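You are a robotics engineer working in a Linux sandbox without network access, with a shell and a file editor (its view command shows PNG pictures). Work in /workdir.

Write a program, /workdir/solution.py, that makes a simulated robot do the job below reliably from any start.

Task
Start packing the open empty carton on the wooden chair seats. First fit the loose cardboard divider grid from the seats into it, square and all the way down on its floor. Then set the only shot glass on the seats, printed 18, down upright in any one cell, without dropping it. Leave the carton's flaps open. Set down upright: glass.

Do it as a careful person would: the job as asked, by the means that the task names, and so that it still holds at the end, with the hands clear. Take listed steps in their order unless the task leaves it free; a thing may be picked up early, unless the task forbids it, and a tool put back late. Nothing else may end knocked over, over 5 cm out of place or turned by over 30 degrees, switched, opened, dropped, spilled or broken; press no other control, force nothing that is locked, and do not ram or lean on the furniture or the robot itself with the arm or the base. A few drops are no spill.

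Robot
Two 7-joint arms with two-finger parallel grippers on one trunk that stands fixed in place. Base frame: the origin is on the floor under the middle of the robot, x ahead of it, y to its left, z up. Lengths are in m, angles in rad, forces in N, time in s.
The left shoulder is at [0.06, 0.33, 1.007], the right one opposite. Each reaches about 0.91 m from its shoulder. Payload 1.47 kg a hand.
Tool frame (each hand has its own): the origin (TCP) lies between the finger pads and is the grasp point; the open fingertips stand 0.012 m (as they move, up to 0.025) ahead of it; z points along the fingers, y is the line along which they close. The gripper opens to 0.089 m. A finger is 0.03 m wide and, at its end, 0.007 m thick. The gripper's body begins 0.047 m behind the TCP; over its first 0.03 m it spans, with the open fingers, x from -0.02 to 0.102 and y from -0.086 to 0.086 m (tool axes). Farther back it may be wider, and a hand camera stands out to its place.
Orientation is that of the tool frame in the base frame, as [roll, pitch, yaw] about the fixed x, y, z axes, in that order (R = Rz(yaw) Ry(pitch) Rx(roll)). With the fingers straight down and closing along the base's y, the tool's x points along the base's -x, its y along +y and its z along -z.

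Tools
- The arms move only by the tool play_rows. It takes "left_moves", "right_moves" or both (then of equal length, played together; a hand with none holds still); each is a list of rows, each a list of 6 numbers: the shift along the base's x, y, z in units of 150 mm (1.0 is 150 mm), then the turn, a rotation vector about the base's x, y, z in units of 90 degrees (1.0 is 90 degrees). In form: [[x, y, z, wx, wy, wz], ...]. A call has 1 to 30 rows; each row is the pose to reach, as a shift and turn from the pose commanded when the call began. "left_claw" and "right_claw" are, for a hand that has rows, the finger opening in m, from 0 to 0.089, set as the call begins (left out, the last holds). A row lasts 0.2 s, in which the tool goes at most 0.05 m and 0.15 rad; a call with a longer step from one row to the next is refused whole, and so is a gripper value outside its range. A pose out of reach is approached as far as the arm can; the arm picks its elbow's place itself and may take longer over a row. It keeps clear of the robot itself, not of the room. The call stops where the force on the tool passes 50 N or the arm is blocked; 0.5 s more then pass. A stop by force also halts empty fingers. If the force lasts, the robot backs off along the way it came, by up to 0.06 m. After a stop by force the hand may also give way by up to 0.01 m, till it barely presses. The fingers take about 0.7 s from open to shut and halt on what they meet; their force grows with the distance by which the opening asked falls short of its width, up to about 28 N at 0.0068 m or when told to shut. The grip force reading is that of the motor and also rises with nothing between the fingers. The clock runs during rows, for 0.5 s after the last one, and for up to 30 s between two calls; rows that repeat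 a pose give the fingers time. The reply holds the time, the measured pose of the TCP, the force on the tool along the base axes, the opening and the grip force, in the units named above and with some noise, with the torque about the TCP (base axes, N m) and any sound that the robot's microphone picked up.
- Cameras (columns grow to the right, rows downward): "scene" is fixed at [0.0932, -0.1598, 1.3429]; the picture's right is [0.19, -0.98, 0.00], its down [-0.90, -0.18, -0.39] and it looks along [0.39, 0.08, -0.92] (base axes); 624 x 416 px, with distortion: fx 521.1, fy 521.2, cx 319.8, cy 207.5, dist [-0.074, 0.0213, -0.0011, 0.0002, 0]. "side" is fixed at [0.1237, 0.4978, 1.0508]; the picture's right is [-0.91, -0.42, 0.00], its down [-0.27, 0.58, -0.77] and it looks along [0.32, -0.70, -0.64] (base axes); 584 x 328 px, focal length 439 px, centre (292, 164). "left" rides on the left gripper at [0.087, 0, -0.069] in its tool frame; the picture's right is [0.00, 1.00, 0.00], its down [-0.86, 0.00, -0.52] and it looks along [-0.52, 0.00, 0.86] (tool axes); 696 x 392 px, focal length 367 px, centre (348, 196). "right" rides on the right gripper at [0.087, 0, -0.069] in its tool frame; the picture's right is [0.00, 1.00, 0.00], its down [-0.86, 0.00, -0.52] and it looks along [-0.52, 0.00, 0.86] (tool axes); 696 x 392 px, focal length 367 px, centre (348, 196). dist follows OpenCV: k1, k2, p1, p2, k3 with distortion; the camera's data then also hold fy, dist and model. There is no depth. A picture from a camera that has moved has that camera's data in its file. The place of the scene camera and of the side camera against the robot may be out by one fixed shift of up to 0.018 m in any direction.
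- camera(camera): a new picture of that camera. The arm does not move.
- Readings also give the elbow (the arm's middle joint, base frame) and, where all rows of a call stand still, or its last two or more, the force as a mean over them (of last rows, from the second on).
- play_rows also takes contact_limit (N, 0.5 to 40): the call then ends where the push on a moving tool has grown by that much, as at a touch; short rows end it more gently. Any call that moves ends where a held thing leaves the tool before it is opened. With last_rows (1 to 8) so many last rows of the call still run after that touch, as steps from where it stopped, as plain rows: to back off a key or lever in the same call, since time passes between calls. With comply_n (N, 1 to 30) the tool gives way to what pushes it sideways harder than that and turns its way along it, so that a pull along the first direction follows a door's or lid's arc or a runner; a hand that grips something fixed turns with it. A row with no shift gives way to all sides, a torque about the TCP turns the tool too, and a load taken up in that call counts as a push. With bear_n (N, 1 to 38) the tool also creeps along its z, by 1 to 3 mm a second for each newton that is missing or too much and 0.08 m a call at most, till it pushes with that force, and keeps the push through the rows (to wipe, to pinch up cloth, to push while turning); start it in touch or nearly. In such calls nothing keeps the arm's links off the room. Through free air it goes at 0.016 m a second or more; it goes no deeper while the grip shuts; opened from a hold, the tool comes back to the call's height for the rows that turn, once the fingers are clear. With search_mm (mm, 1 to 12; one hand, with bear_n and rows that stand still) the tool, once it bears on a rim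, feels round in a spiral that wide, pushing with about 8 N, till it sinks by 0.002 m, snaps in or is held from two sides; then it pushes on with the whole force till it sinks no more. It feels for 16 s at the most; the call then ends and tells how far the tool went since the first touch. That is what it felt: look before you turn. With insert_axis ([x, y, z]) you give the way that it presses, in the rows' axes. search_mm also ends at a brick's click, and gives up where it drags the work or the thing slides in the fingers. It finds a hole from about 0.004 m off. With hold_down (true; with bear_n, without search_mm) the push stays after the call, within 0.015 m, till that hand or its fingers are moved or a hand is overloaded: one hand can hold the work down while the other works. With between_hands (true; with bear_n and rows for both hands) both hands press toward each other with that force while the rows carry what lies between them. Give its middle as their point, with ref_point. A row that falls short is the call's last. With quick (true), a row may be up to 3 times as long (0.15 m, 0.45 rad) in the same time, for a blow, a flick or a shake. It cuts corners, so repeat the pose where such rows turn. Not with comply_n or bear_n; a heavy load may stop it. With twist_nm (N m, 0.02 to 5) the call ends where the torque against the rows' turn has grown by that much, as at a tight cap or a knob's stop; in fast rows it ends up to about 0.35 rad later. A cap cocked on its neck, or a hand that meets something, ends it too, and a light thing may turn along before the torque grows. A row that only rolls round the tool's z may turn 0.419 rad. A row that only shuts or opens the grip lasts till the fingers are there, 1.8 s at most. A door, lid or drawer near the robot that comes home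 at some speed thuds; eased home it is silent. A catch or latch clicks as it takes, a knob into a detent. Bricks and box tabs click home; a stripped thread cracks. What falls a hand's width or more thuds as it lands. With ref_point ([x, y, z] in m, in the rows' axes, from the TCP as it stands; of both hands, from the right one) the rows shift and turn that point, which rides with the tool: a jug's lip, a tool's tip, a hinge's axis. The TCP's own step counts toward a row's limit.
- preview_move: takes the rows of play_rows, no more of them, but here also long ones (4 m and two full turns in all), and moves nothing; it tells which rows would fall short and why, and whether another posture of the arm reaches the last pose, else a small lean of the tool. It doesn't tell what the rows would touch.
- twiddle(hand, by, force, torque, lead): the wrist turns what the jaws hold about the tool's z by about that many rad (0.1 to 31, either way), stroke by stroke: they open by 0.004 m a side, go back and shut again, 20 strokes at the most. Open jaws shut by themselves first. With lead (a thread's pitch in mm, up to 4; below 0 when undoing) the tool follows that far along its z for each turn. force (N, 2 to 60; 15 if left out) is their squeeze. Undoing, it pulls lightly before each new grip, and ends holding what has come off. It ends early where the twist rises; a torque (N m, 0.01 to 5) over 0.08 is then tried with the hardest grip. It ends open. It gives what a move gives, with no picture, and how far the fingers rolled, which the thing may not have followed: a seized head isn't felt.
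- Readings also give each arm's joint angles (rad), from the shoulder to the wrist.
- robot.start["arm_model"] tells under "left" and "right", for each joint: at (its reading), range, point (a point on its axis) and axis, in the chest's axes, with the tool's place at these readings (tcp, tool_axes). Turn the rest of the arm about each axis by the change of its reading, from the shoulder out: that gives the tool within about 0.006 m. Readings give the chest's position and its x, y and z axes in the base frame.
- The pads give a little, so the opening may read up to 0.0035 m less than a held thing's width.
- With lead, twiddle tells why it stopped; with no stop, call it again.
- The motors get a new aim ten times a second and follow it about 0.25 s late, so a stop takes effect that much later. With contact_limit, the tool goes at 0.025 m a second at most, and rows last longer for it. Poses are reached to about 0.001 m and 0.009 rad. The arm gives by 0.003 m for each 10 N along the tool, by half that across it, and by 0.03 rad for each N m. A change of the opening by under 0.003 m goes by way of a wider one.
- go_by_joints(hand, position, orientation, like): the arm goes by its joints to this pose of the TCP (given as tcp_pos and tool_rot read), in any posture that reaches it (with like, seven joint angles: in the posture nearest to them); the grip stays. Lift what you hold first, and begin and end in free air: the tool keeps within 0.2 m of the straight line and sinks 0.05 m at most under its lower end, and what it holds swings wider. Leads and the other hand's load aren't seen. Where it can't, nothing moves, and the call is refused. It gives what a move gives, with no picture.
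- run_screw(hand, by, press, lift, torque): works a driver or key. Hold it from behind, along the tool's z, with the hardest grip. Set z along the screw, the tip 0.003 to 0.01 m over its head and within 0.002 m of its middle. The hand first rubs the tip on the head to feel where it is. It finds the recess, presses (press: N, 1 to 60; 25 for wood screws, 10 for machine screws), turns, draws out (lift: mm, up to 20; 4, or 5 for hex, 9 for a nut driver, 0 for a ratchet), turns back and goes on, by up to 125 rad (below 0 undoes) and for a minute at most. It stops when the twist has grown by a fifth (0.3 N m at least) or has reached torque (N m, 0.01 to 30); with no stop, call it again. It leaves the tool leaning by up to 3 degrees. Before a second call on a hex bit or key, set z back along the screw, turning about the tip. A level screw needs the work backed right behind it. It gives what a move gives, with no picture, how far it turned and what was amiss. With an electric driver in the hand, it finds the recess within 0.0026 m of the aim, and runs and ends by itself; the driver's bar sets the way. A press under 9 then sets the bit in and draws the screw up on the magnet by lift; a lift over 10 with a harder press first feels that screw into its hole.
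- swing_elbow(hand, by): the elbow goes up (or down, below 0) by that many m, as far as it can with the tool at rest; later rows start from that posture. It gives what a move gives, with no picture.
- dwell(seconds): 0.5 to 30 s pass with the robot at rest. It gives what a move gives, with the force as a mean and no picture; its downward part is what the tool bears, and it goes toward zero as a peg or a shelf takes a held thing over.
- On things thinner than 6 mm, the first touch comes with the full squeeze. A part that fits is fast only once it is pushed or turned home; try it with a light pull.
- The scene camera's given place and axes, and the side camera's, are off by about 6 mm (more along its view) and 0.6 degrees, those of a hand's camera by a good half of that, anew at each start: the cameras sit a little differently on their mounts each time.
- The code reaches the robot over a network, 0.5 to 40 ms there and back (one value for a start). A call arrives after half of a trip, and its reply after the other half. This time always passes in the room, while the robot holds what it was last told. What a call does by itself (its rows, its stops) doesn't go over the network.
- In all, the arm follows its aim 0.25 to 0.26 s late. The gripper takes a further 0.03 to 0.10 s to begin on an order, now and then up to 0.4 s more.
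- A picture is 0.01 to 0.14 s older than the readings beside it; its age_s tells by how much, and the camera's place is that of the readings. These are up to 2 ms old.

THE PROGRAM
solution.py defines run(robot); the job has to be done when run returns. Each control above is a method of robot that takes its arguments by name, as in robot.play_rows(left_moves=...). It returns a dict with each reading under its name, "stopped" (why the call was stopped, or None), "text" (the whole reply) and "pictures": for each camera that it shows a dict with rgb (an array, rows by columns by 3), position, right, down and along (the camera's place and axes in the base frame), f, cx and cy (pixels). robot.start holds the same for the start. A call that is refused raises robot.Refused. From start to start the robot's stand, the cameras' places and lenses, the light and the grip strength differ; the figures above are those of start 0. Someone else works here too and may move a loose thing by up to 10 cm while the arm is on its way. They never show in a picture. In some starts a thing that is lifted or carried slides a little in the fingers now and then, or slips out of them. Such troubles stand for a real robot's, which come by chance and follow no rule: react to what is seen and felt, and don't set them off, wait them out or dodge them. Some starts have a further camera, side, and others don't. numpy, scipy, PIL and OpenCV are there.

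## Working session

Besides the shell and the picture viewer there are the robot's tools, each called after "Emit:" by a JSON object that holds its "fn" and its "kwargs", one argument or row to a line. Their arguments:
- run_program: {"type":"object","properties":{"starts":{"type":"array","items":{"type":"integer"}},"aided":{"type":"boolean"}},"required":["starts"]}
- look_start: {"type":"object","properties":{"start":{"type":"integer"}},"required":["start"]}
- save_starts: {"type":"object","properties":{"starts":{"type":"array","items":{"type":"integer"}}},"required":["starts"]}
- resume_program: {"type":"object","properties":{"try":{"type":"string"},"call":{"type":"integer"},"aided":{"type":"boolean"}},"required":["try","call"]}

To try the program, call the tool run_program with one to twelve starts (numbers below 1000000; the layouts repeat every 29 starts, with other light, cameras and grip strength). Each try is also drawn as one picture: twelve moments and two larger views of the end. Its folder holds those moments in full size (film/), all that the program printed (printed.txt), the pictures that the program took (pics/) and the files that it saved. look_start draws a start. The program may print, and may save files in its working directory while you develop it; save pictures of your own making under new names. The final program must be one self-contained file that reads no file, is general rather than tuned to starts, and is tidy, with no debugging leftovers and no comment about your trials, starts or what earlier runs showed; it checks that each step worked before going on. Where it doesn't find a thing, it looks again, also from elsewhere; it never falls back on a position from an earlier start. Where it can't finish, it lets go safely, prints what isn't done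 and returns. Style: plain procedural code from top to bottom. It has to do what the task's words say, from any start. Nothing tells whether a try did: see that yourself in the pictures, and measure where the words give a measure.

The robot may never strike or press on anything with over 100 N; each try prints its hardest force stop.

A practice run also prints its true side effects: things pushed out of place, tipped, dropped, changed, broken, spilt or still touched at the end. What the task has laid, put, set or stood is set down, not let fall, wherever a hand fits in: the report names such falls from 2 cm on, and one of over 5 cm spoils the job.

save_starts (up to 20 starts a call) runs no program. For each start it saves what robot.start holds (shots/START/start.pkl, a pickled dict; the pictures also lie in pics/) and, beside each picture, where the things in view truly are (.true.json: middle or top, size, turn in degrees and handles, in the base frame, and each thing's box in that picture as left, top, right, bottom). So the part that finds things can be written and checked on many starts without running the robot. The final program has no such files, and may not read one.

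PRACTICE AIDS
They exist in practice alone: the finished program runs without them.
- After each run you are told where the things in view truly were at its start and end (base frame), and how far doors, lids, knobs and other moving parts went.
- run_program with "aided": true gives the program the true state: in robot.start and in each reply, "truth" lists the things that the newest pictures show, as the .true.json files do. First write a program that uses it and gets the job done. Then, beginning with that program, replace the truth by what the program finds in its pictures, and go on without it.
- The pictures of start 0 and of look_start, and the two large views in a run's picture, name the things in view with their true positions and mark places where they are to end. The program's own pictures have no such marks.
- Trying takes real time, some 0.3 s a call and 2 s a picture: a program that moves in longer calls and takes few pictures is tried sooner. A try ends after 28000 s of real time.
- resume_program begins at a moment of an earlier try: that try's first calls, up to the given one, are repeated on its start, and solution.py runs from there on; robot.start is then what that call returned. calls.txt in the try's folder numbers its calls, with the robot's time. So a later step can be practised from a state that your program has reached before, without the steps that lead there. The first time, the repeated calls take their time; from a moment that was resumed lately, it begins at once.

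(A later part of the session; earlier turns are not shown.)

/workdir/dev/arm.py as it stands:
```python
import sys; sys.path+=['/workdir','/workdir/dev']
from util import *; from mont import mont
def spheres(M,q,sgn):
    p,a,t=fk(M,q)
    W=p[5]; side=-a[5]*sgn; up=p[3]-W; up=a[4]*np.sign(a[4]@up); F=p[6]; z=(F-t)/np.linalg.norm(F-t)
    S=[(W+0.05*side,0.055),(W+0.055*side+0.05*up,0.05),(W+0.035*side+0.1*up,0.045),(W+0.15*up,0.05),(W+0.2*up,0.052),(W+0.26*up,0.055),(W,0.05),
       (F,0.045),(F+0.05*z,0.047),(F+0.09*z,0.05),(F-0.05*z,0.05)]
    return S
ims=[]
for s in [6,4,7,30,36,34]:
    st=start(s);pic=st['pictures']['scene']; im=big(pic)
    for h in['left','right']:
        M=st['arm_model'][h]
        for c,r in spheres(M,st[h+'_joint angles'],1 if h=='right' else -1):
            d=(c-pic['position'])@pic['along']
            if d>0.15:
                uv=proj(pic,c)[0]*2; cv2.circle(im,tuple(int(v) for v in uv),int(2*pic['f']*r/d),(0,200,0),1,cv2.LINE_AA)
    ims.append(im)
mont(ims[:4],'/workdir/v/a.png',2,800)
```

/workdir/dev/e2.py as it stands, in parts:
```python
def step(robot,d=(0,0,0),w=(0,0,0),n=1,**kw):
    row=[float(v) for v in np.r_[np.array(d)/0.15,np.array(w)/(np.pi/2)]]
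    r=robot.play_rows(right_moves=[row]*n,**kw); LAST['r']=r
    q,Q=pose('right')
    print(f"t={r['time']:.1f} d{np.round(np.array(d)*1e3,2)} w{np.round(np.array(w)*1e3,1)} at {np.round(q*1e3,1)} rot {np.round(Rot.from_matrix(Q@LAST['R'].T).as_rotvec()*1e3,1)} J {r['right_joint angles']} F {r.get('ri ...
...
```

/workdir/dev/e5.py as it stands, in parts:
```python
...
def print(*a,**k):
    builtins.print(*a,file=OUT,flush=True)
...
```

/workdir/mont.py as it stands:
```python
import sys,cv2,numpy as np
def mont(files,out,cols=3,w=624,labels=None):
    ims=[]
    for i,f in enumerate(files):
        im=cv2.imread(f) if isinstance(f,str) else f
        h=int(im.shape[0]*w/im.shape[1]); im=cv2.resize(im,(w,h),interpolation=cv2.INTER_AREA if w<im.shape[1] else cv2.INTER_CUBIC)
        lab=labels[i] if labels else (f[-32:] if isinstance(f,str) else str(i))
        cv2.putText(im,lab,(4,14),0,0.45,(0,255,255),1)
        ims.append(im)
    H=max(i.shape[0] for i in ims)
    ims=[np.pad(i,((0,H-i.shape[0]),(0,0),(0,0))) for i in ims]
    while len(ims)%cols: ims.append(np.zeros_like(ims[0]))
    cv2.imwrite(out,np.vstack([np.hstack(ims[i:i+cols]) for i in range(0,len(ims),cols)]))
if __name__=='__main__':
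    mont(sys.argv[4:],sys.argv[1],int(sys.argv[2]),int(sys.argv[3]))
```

View /workdir/v/a.png

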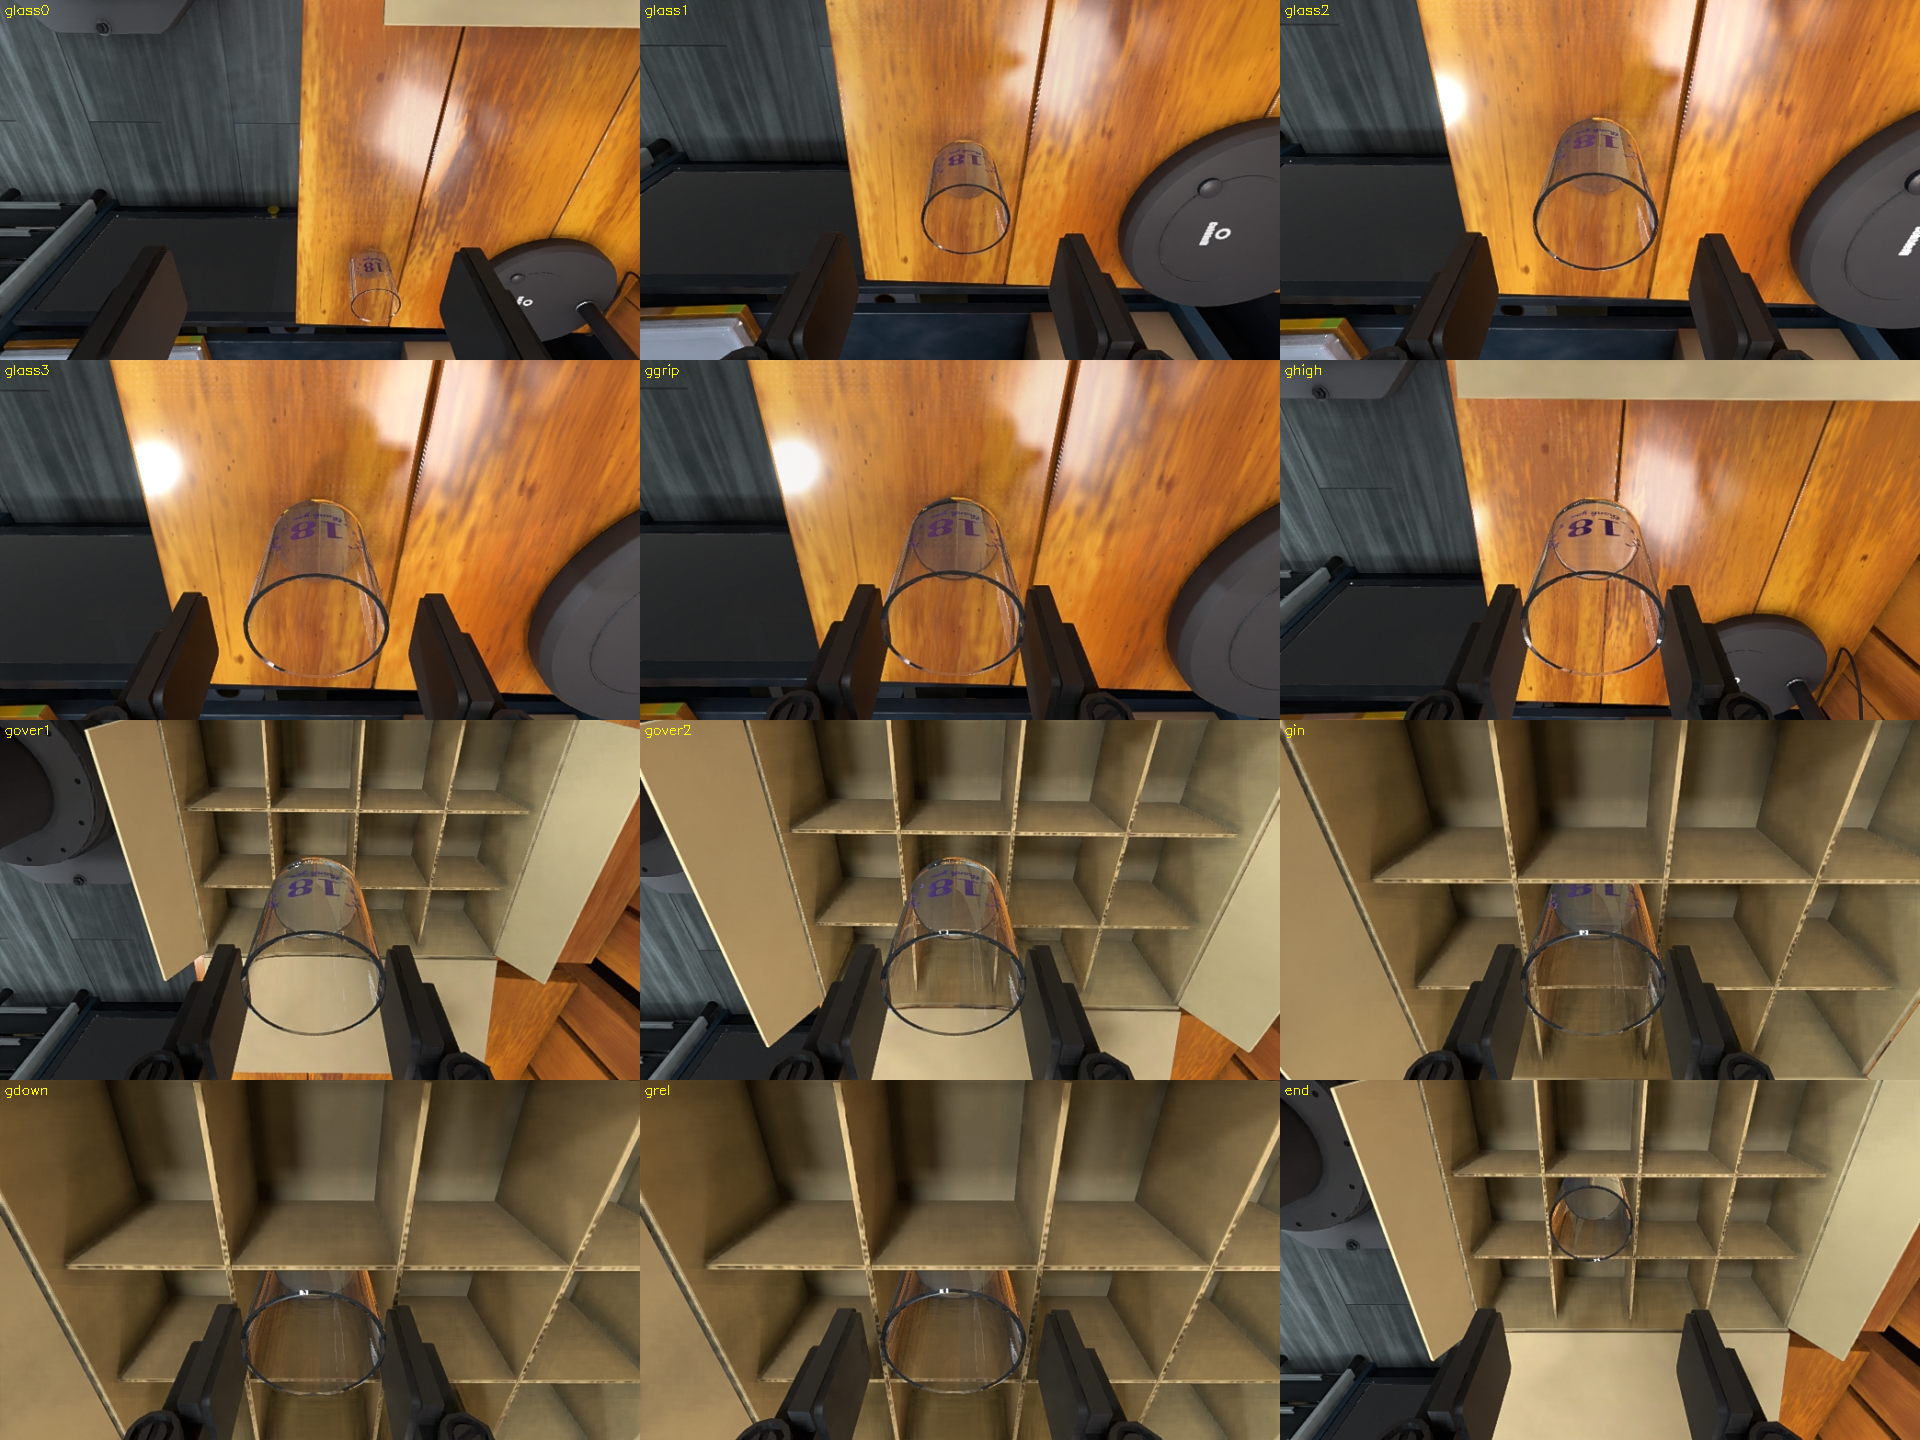

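```bash
cd /workdir
cat > dev/vis.py <<'E'
import cv2
import numpy as np
from scipy.optimize import least_squares
from scipy.spatial.transform import Rotation

# Sizes of the things (m).
GRID_HALF = np.array([0.108, 0.0805])
GRID_HEIGHT = 0.056
PITCH = np.array([0.0545, 0.0543])
STRIP = 0.002
CARTON_HALF = np.array([0.109, 0.0815])
BOARD = 0.003
RIM = 0.069
# Flaps: outward direction, hinge's distance from the middle, hinge's height, length, half width.
FLAPS = [((0, -1), 0.0835, 0.0700, 0.100, 0.112), ((0, 1), 0.0835, 0.0700, 0.066, 0.112),
         ((-1, 0), 0.111, 0.0680, 0.038, 0.080), ((1, 0), 0.111, 0.0680, 0.038, 0.080)]
FLAP_RISES = np.radians([20, 20, 68, 68])
GLASS_HEIGHT = 0.062
GLASS_RADIUS = 0.0255
GLASS_WALL = 0.0016
LAMP_RADIUS = 0.085
LAMP_FOOT = 0.02
UP = np.array([0.0, 0.0, 1.0])


def turn(vector):
    return cv2.Rodrigues(np.asarray(vector, float))[0]


def axes_of(state):
    """A state is x, y, z of the middle of a thing's foot, its roll, pitch and yaw, then its flaps' rises."""
    return Rotation.from_euler("xyz", state[3:6]).as_matrix()


def finger_reach(opening):
    """How far the fingertips stand ahead of the TCP."""
    return np.interp(opening, [0, 0.02, 0.04, 0.05, 0.06, 0.07, 0.089], [0.0245, 0.025, 0.024, 0.0227, 0.021, 0.0185, 0.012])


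def line(a, b, count):
    """Points along a line, each with the line's direction."""
    a, b = np.array(a, float), np.array(b, float)
    share = (np.arange(count)[:, None] + 0.5) / count
    return np.c_[a + share * (b - a), np.tile((b - a) / np.linalg.norm(b - a), (count, 1))]


def circle(radius, height, count):
    angle = np.arange(count) * 2 * np.pi / count
    cos, sin, zero = np.cos(angle), np.sin(angle), np.zeros(count)
    return np.c_[radius * cos, radius * sin, zero + height, -sin, cos, zero]


def flap_frame(index, rise):
    """A flap's hinge point, and its directions: out from the hinge, along the hinge and across the board."""
    (dx, dy), distance, height = FLAPS[index][:3]
    out = np.array([dx, dy, 0.0])
    radial = out * np.cos(rise) + UP * np.sin(rise)
    along = np.array([-dy, dx, 0.0])
    return out * distance + UP * height, radial, along, np.cross(radial, along)


def outline(kind, state, eye):
    """Points and directions of a thing's sharp edges as seen from eye, and their width.

    The width is above 0 for a bright line, below 0 for a dark one and 0 for a step.
    """
    axes = axes_of(state)
    if kind == "divider":
        (hx, hy), top, width = GRID_HALF, GRID_HEIGHT, STRIP
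        parts = [line([-hx, y, top], [hx, y, top], 40) for y in np.array([-0.5, 0.5]) * PITCH[1]]
        parts += [line([x, -hy, top], [x, hy, top], 30) for x in np.array([-1, 0, 1]) * PITCH[0]]
    elif kind == "glass":
        parts, width = [circle(GLASS_RADIUS - GLASS_WALL / 2, GLASS_HEIGHT, 60)], -GLASS_WALL
    elif kind == "lamp":
        parts, width = [circle(LAMP_RADIUS, LAMP_FOOT / 2, 60)], 0.0
    else:
        parts, width, local_eye = [], 0.0, (eye - state[:3]) @ axes
        for index, rise in enumerate(state[6:]):
            hinge, radial, along, across = flap_frame(index, rise)
            tip, side = radial * FLAPS[index][3], along * FLAPS[index][4]
            count = int(FLAPS[index][3] / 0.004)
            for a, b, facing, points in ((tip - side, tip + side, radial, 30), (side, side + tip, along, count),
                                         (-side, tip - side, -along, count)):
                sight = local_eye - hinge - (a + b) / 2
                face = -np.sign(sight @ across) * np.sign(sight @ facing) * across * BOARD / 2
                parts.append(line(hinge + a + face, hinge + b + face, points))
    edges = np.vstack(parts)
    return edges[:, :3] @ axes.T + state[:3], edges[:, 3:] @ axes.T, width


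def make_view(picture, tcp, tool, opening):
    """A picture with its camera's data, and a mask of where the fingers don't hide the room."""
    view = {"image": np.asarray(picture["rgb"], np.float32), "eye": np.array(picture["position"]),
            "axes": np.array([picture["right"], picture["down"], picture["along"]]).T,
            "f": picture["f"], "centre": np.array([picture["cx"], picture["cy"]])}
    free = np.full(view["image"].shape[:2], 255, np.uint8)
    for side in (-1, 1):
        section = [(0, finger_reach(opening)), (0.008, finger_reach(opening)), (0.035, -0.035), (0, -0.035)]
        corners = np.array([[x, side * (opening / 2 + y), z] for x in (-0.016, 0.016) for y, z in section])
        pixels = project(view, np.zeros(6), corners @ tool.T + tcp)
        cv2.fillConvexPoly(free, cv2.convexHull(pixels.astype(np.int32)), 0)
    view["free"] = cv2.erode(free, np.ones((13, 13), np.uint8), borderValue=0)
    return view


def project(view, mount, points):
    """Pixels of points; mount is the shift and turn of the camera against its given place."""
    local = ((points - view["eye"]) @ view["axes"] - mount[:3]) @ turn(mount[3:])
    return view["centre"] + view["f"] * local[:, :2] / np.maximum(local[:, 2:], 1e-3)


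def sample(image, pixels):
    return cv2.remap(image, pixels.astype(np.float32), None, cv2.INTER_LINEAR)


def find_edges(view, mount, kind, state, reach):
    """Looks for each point of the outline across its edge, up to reach pixels away."""
    points, directions, width = outline(kind, state, view["eye"])
    pixels = project(view, mount, points)
    tangent = project(view, mount, points + 1e-3 * directions) - pixels
    tangent /= np.linalg.norm(tangent, axis=1, keepdims=True) + 1e-9
    normal = tangent[:, ::-1] * [1, -1]
    seen = sample(view["free"], pixels[None])[0] > 250
    steps = np.arange(-reach, reach + 0.01, 0.25)

    def profile(offsets):
        centres = pixels[:, None] + normal[:, None] * offsets[..., None]
        return np.mean([sample(view["image"], centres + k * tangent[:, None]) for k in range(-3, 4)], axis=0)

    def slope(offsets):
        ahead, behind = profile(offsets + 0.8), profile(offsets - 0.8)
        return (ahead - behind) / (ahead + behind + 40)

    if width:
        sideways = np.cross(directions, axes_of(state)[:, 2]) * width / 2
        half = np.abs(np.sum((project(view, mount, points + sideways) - pixels) * normal, axis=1))
        half = np.clip(half, 0.8, 8)[:, None]
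        rising = np.sign(width) * slope(steps - half).mean(axis=2)
        falling = -np.sign(width) * slope(steps + half).mean(axis=2)
        response = (rising + falling) / 2 + np.minimum(rising, falling)
    else:
        response = np.sqrt(np.mean(slope(steps[None]) ** 2, axis=2))
    peak = (response[:, 1:-1] >= response[:, :-2]) & (response[:, 1:-1] > response[:, 2:])
    merit = np.where(peak, response[:, 1:-1], 0) * (1 - 0.5 * (steps[1:-1] / reach) ** 2)
    offset = steps[1:-1][merit.argmax(axis=1)]
    found = seen & (merit.max(axis=1) > 0.02)
    return {"view": view, "kind": kind, "found": found, "seen": seen, "offset": offset,
            "normal": normal[found], "pixels": (pixels + normal * offset[:, None])[found]}


def misses(edges, mount, state):
    """How many pixels the found edges lie beside those of the model."""
    points = outline(edges["kind"], state, edges["view"]["eye"])[0][edges["found"]]
    return np.sum((project(edges["view"], mount, points) - edges["pixels"]) * edges["normal"], axis=1)
E
cat > dev/data.py <<'E'
import sys; sys.path+=['/workdir','/workdir/dev']
import pickle, numpy as np, cv2
import vis
from vis import *
from mont import mont
np.set_printoptions(precision=4,suppress=True,linewidth=200)
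CAM_AX=None
def view_of(pic,st,hand='right'):
    tool=Rotation.from_euler('xyz',st[hand+'_tool_rot']).as_matrix()
    return vis.make_view(pic,np.array(st[hand+'_tcp_pos']),tool,st[hand+'_width'])
def load(run):
    V={}
    for r in pickle.load(open(f'/workdir/runs/{run}/log.pkl','rb')):
        if r['cam']!='right': continue
        v=view_of(r['pic'],r['state']); v['truth']={}
        for t in r['reading']['truth']:
            if t['name']=='glass' and t['centre'][1]>0.4: continue
            v['truth'][t['name']]=t
        v['state']=r['state']; V.setdefault(r['tag'],v)
    return V
def tstate(v,kind):
    t=v['truth'][kind]; h={'divider':0.028,'glass':0.031,'carton':0.034}[kind]
    s=np.r_[np.array(t['centre'])-[0,0,h],0,0,np.radians((t['yaw']+90)%180-90)]
    return np.r_[s,vis.FLAP_RISES] if kind=='carton' else s
def draw(v,mount,items,k=1.5):
    im=cv2.resize(np.clip(v['image'][:,:,::-1],0,255).astype(np.uint8),None,fx=k,fy=k,interpolation=cv2.INTER_CUBIC)
    for kind,s in items:
        e=vis.find_edges(v,mount,kind,s,3); px=vis.project(v,mount,vis.outline(kind,s,v['eye'])[0])
        for p,f,se,o in zip(px,e['found'],e['seen'],e['offset']):
            if np.abs(p).max()<5000: cv2.circle(im,tuple(int(x*16) for x in (p+0.5)*k-0.5),24,(0,255,0) if f and abs(o)<1 else (0,0,255) if se else (255,0,0),-1,cv2.LINE_AA,4)
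    return im
E
cat > dev/shape.py <<'E'
from data import *
runs=[f'007_start{i}' for i in range(1,7)]
D=[load(r) for r in runs]
tags={'divider':['survey1','survey2','div2','div3','div4'],'carton':['survey1','survey2','carton1','carton2','carton3'],'glass':['survey1','glass0','glass1','glass2','glass3']}
F0=[list(f) for f in vis.FLAPS]
names='pitchx pitchy  wz wl ww nz nl nw dz dl dw gr f'.split()
g0=np.array([0.0545,0.0543,0.07,0.1,0.112,0.07,0.066,0.112,0.068,0.038,0.08,0.0255,0.0])
def setg(g):
    vis.PITCH[:]=g[:2]
    for i,o in enumerate([2,5,8,8]): vis.FLAPS[i]=(F0[i][0],F0[i][1],g[o],g[o+1],g[o+2])
    vis.GLASS_RADIUS=g[11]
    for V in D:
        for v in V.values(): v['f']=v.setdefault('f0',v['f'])*(1+g[12])
items=[]
for i,V in enumerate(D):
    for kind,ts in tags.items():
        ref=tstate(V['survey1'] if kind!='carton' else V['survey2'],kind)
        if kind=='carton': ref[6]=np.radians(19.6)
        for t in ts:
            if t in V and kind in V[t]['truth'] and np.linalg.norm(tstate(V[t],kind)[:3]-ref[:3])<1e-4: items.append((i,V[t],kind,ref,t))
x=np.r_[g0,np.zeros(6*len(D))]
for reach in[14,8,4,2,2]:
    setg(x[:13]); E=[find_edges(v,x[13+6*i:19+6*i],k,s,reach) for i,v,k,s,t in items]
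    def res(x):
        setg(x[:13]); return np.concatenate([misses(e,x[13+6*i:19+6*i],s) for e,(i,v,k,s,t) in zip(E,items)]+[(x[:13]-g0)*(1e3 if reach<5 else 1e5)*0.3])
    r=least_squares(res,x,loss='cauchy',f_scale=reach/4,x_scale=1e-3,max_nfev=8); x=r.x
    print(reach,np.median(np.abs(r.fun)))
print(dict(zip(names,np.round(x[:13],5).tolist()))); print(x[13:].reshape(-1,6)*1e3)
setg(x[:13])
for e,(i,v,k,s,t) in zip(E,items):
    if i in(0,2): m=misses(e,x[13+6*i:19+6*i],s); print(i,k,t,e['seen'].sum(),len(m),(np.abs(m)<1).sum(),np.round(np.median(np.abs(m)),2))
pickle.dump(x,open('/workdir/dev/shape.pkl','wb'))
i=2;V=D[i];m=x[13+6*i:19+6*i]
mont([draw(V[t],m,[(k,tstate(V[t],k)) for k in tags if k in V[t]['truth']]) for t in['survey1','survey2','carton1','carton2']],'/workdir/v/a.png',2,900)
E
cd dev; time python3 shape.py
```

```text
14 0.44721752847309953
8 0.40215126702769227
4 0.3620837949023321
2 0.29043708291311865
2 0.2591931983384543
{'pitchx': 0.05508, 'pitchy': 0.05509, 'wz': 0.0711, 'wl': 0.10001, 'ww': 0.11138, 'nz': 0.07156, 'nl': 0.06528, 'nw': 0.11113, 'dz': 0.07038, 'dl': 0.03814, 'dw': 0.07745, 'gr': 0.02521, 'f': -0.00231}
[[ 1.3129  0.3313 -2.5509 -4.5498  4.7711  0.2796]
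 [-2.0193 -0.6841  2.304   2.224   3.7333 -0.6738]
 [-0.8347  1.8673  2.1873  1.127   7.0784  4.0817]
 [ 1.1312 -0.3971  0.1523 -6.85    2.5093 -4.5853]
 [-2.366  -0.5469  7.4293 -2.6237  5.1977  1.8612]
 [ 0.1679  0.1392  1.7165 -3.8403 -1.4221  4.7914]]
0 divider survey1 170 170 170 0.25
0 divider survey2 142 130 129 0.23
0 divider div2 135 127 126 0.24
0 divider div3 133 127 121 0.28
0 divider div4 101 96 76 0.28
0 carton survey1 136 116 107 0.25
0 carton survey2 207 185 167 0.27
0 carton carton1 138 133 112 0.29
0 carton carton2 82 72 39 1.0
0 carton carton3 140 116 58 1.0
0 glass survey1 60 56 56 0.26
0 glass glass0 60 54 25 1.01
0 glass glass1 60 58 58 0.49
0 glass glass2 60 58 25 1.01
0 glass glass3 60 52 39 0.5
2 divider survey1 170 170 168 0.24
2 divider survey2 160 147 147 0.24
2 divider div2 129 120 118 0.49
2 divider div3 133 132 129 0.26
2 divider div4 99 95 85 0.26
2 carton survey1 110 107 102 0.25
2 carton survey2 204 191 179 0.26
2 carton carton1 132 127 112 0.52
2 carton carton2 79 69 66 0.25
2 carton carton3 136 126 102 0.74
2 glass survey1 60 58 58 0.24
2 glass glass0 60 52 52 0.23
2 glass glass1 60 58 57 0.26
2 glass glass2 60 59 56 0.52
2 glass glass3 60 51 47 0.53
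real	2m22.915s
user	2m23.605s
sys	0m1.672s
```

View /workdir/v/a.png

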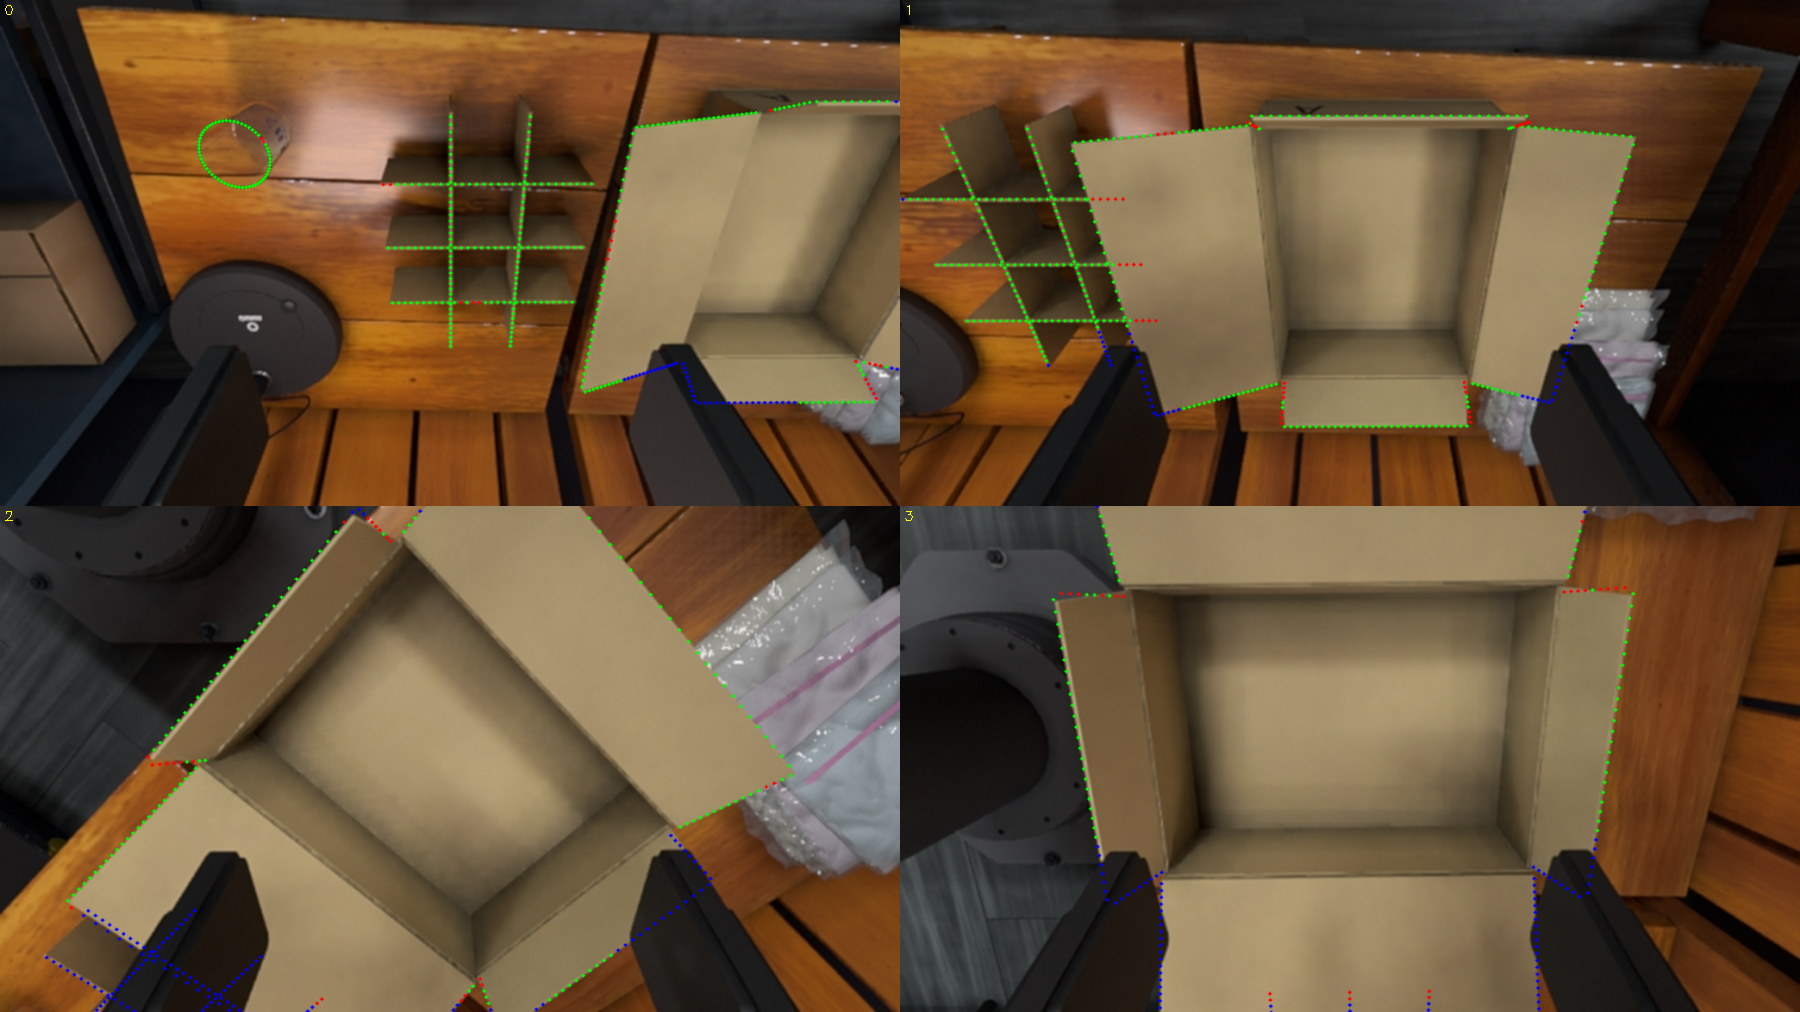

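```bash
cd /workdir && ls . dev runs && cat dev/vis.py
```

```text
.:
dev
mont.py
pics
runs
short.sh
shots
solution.py
start0
summ.py
v

dev:
arm.py
base.py
data.py
e1.py
e2.py
e3.py
e4.py
e5.py
lamp.py
shape.pkl
shape.py
showlog.py
util.py
vis.py

runs:
003_start0
004_start0
005_start0
006_start0
007_start1
007_start2
007_start3
007_start4
007_start5
007_start6
import cv2
import numpy as np
from scipy.optimize import least_squares
from scipy.spatial.transform import Rotation

# Sizes of the things (m).
GRID_HALF = np.array([0.108, 0.0805])
GRID_HEIGHT = 0.056
PITCH = np.array([0.0545, 0.0543])
STRIP = 0.002
CARTON_HALF = np.array([0.109, 0.0815])
BOARD = 0.003
RIM = 0.069
# Flaps: outward direction, hinge's distance from the middle, hinge's height, length, half width.
FLAPS = [((0, -1), 0.0835, 0.0700, 0.100, 0.112), ((0, 1), 0.0835, 0.0700, 0.066, 0.112),
         ((-1, 0), 0.111, 0.0680, 0.038, 0.080), ((1, 0), 0.111, 0.0680, 0.038, 0.080)]
FLAP_RISES = np.radians([20, 20, 68, 68])
GLASS_HEIGHT = 0.062
GLASS_RADIUS = 0.0255
GLASS_WALL = 0.0016
LAMP_RADIUS = 0.085
LAMP_FOOT = 0.02
UP = np.array([0.0, 0.0, 1.0])


def turn(vector):
    return cv2.Rodrigues(np.asarray(vector, float))[0]


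def axes_of(state):
    """A state is x, y, z of the middle of a thing's foot, its roll, pitch and yaw, then its flaps' rises."""
    return Rotation.from_euler("xyz", state[3:6]).as_matrix()


def finger_reach(opening):
    """How far the fingertips stand ahead of the TCP."""
    return np.interp(opening, [0, 0.02, 0.04, 0.05, 0.06, 0.07, 0.089], [0.0245, 0.025, 0.024, 0.0227, 0.021, 0.0185, 0.012])


def line(a, b, count):
    """Points along a line, each with the line's direction."""
    a, b = np.array(a, float), np.array(b, float)
    share = (np.arange(count)[:, None] + 0.5) / count
    return np.c_[a + share * (b - a), np.tile((b - a) / np.linalg.norm(b - a), (count, 1))]


def circle(radius, height, count):
    angle = np.arange(count) * 2 * np.pi / count
    cos, sin, zero = np.cos(angle), np.sin(angle), np.zeros(count)
    return np.c_[radius * cos, radius * sin, zero + height, -sin, cos, zero]


def flap_frame(index, rise):
    """A flap's hinge point, and its directions: out from the hinge, along the hinge and across the board."""
    (dx, dy), distance, height = FLAPS[index][:3]
    out = np.array([dx, dy, 0.0])
    radial = out * np.cos(rise) + UP * np.sin(rise)
    along = np.array([-dy, dx, 0.0])
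    return out * distance + UP * height, radial, along, np.cross(radial, along)


def outline(kind, state, eye):
    """Points and directions of a thing's sharp edges as seen from eye, and their width.

    The width is above 0 for a bright line, below 0 for a dark one and 0 for a step.
    """
    axes = axes_of(state)
    if kind == "divider":
        (hx, hy), top, width = GRID_HALF, GRID_HEIGHT, STRIP
        parts = [line([-hx, y, top], [hx, y, top], 40) for y in np.array([-0.5, 0.5]) * PITCH[1]]
        parts += [line([x, -hy, top], [x, hy, top], 30) for x in np.array([-1, 0, 1]) * PITCH[0]]
    elif kind == "glass":
        parts, width = [circle(GLASS_RADIUS - GLASS_WALL / 2, GLASS_HEIGHT, 60)], -GLASS_WALL
    elif kind == "lamp":
        parts, width = [circle(LAMP_RADIUS, LAMP_FOOT / 2, 60)], 0.0
    else:
        parts, width, local_eye = [], 0.0, (eye - state[:3]) @ axes
        for index, rise in enumerate(state[6:]):
            hinge, radial, along, across = flap_frame(index, rise)
            tip, side = radial * FLAPS[index][3], along * FLAPS[index][4]
            count = int(FLAPS[index][3] / 0.004)
            for a, b, facing, points in ((tip - side, tip + side, radial, 30), (side, side + tip, along, count),
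                                         (-side, tip - side, -along, count)):
                sight = local_eye - hinge - (a + b) / 2
                face = -np.sign(sight @ across) * np.sign(sight @ facing) * across * BOARD / 2
                parts.append(line(hinge + a + face, hinge + b + face, points))
    edges = np.vstack(parts)
    return edges[:, :3] @ axes.T + state[:3], edges[:, 3:] @ axes.T, width


def make_view(picture, tcp, tool, opening):
    """A picture with its camera's data, and a mask of where the fingers don't hide the room."""
    view = {"image": np.asarray(picture["rgb"], np.float32), "eye": np.array(picture["position"]),
            "axes": np.array([picture["right"], picture["down"], picture["along"]]).T,
            "f": picture["f"], "centre": np.array([picture["cx"], picture["cy"]])}
    free = np.full(view["image"].shape[:2], 255, np.uint8)
    for side in (-1, 1):
        section = [(0, finger_reach(opening)), (0.008, finger_reach(opening)), (0.035, -0.035), (0, -0.035)]
        corners = np.array([[x, side * (opening / 2 + y), z] for x in (-0.016, 0.016) for y, z in section])
        pixels = project(view, np.zeros(6), corners @ tool.T + tcp)
        cv2.fillConvexPoly(free, cv2.convexHull(pixels.astype(np.int32)), 0)
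    view["free"] = cv2.erode(free, np.ones((13, 13), np.uint8), borderValue=0)
    return view


def project(view, mount, points):
    """Pixels of points; mount is the shift and turn of the camera against its given place."""
    local = ((points - view["eye"]) @ view["axes"] - mount[:3]) @ turn(mount[3:])
    return view["centre"] + view["f"] * local[:, :2] / np.maximum(local[:, 2:], 1e-3)


def sample(image, pixels):
    return cv2.remap(image, pixels.astype(np.float32), None, cv2.INTER_LINEAR)


def find_edges(view, mount, kind, state, reach):
    """Looks for each point of the outline across its edge, up to reach pixels away."""
    points, directions, width = outline(kind, state, view["eye"])
    pixels = project(view, mount, points)
    tangent = project(view, mount, points + 1e-3 * directions) - pixels
    tangent /= np.linalg.norm(tangent, axis=1, keepdims=True) + 1e-9
    normal = tangent[:, ::-1] * [1, -1]
    seen = sample(view["free"], pixels[None])[0] > 250
    steps = np.arange(-reach, reach + 0.01, 0.25)

    def profile(offsets):
        centres = pixels[:, None] + normal[:, None] * offsets[..., None]
        return np.mean([sample(view["image"], centres + k * tangent[:, None]) for k in range(-3, 4)], axis=0)

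    def slope(offsets):
        ahead, behind = profile(offsets + 0.8), profile(offsets - 0.8)
        return (ahead - behind) / (ahead + behind + 40)

    if width:
        sideways = np.cross(directions, axes_of(state)[:, 2]) * width / 2
        half = np.abs(np.sum((project(view, mount, points + sideways) - pixels) * normal, axis=1))
        half = np.clip(half, 0.8, 8)[:, None]
        rising = np.sign(width) * slope(steps - half).mean(axis=2)
        falling = -np.sign(width) * slope(steps + half).mean(axis=2)
        response = (rising + falling) / 2 + np.minimum(rising, falling)
    else:
        response = np.sqrt(np.mean(slope(steps[None]) ** 2, axis=2))
    peak = (response[:, 1:-1] >= response[:, :-2]) & (response[:, 1:-1] > response[:, 2:])
    merit = np.where(peak, response[:, 1:-1], 0) * (1 - 0.5 * (steps[1:-1] / reach) ** 2)
    offset = steps[1:-1][merit.argmax(axis=1)]
    found = seen & (merit.max(axis=1) > 0.02)
    return {"view": view, "kind": kind, "found": found, "seen": seen, "offset": offset,
            "normal": normal[found], "pixels": (pixels + normal * offset[:, None])[found]}


def misses(edges, mount, state):
    """How many pixels the found edges lie beside those of the model."""
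    points = outline(edges["kind"], state, edges["view"]["eye"])[0][edges["found"]]
    return np.sum((project(edges["view"], mount, points) - edges["pixels"]) * edges["normal"], axis=1)
```

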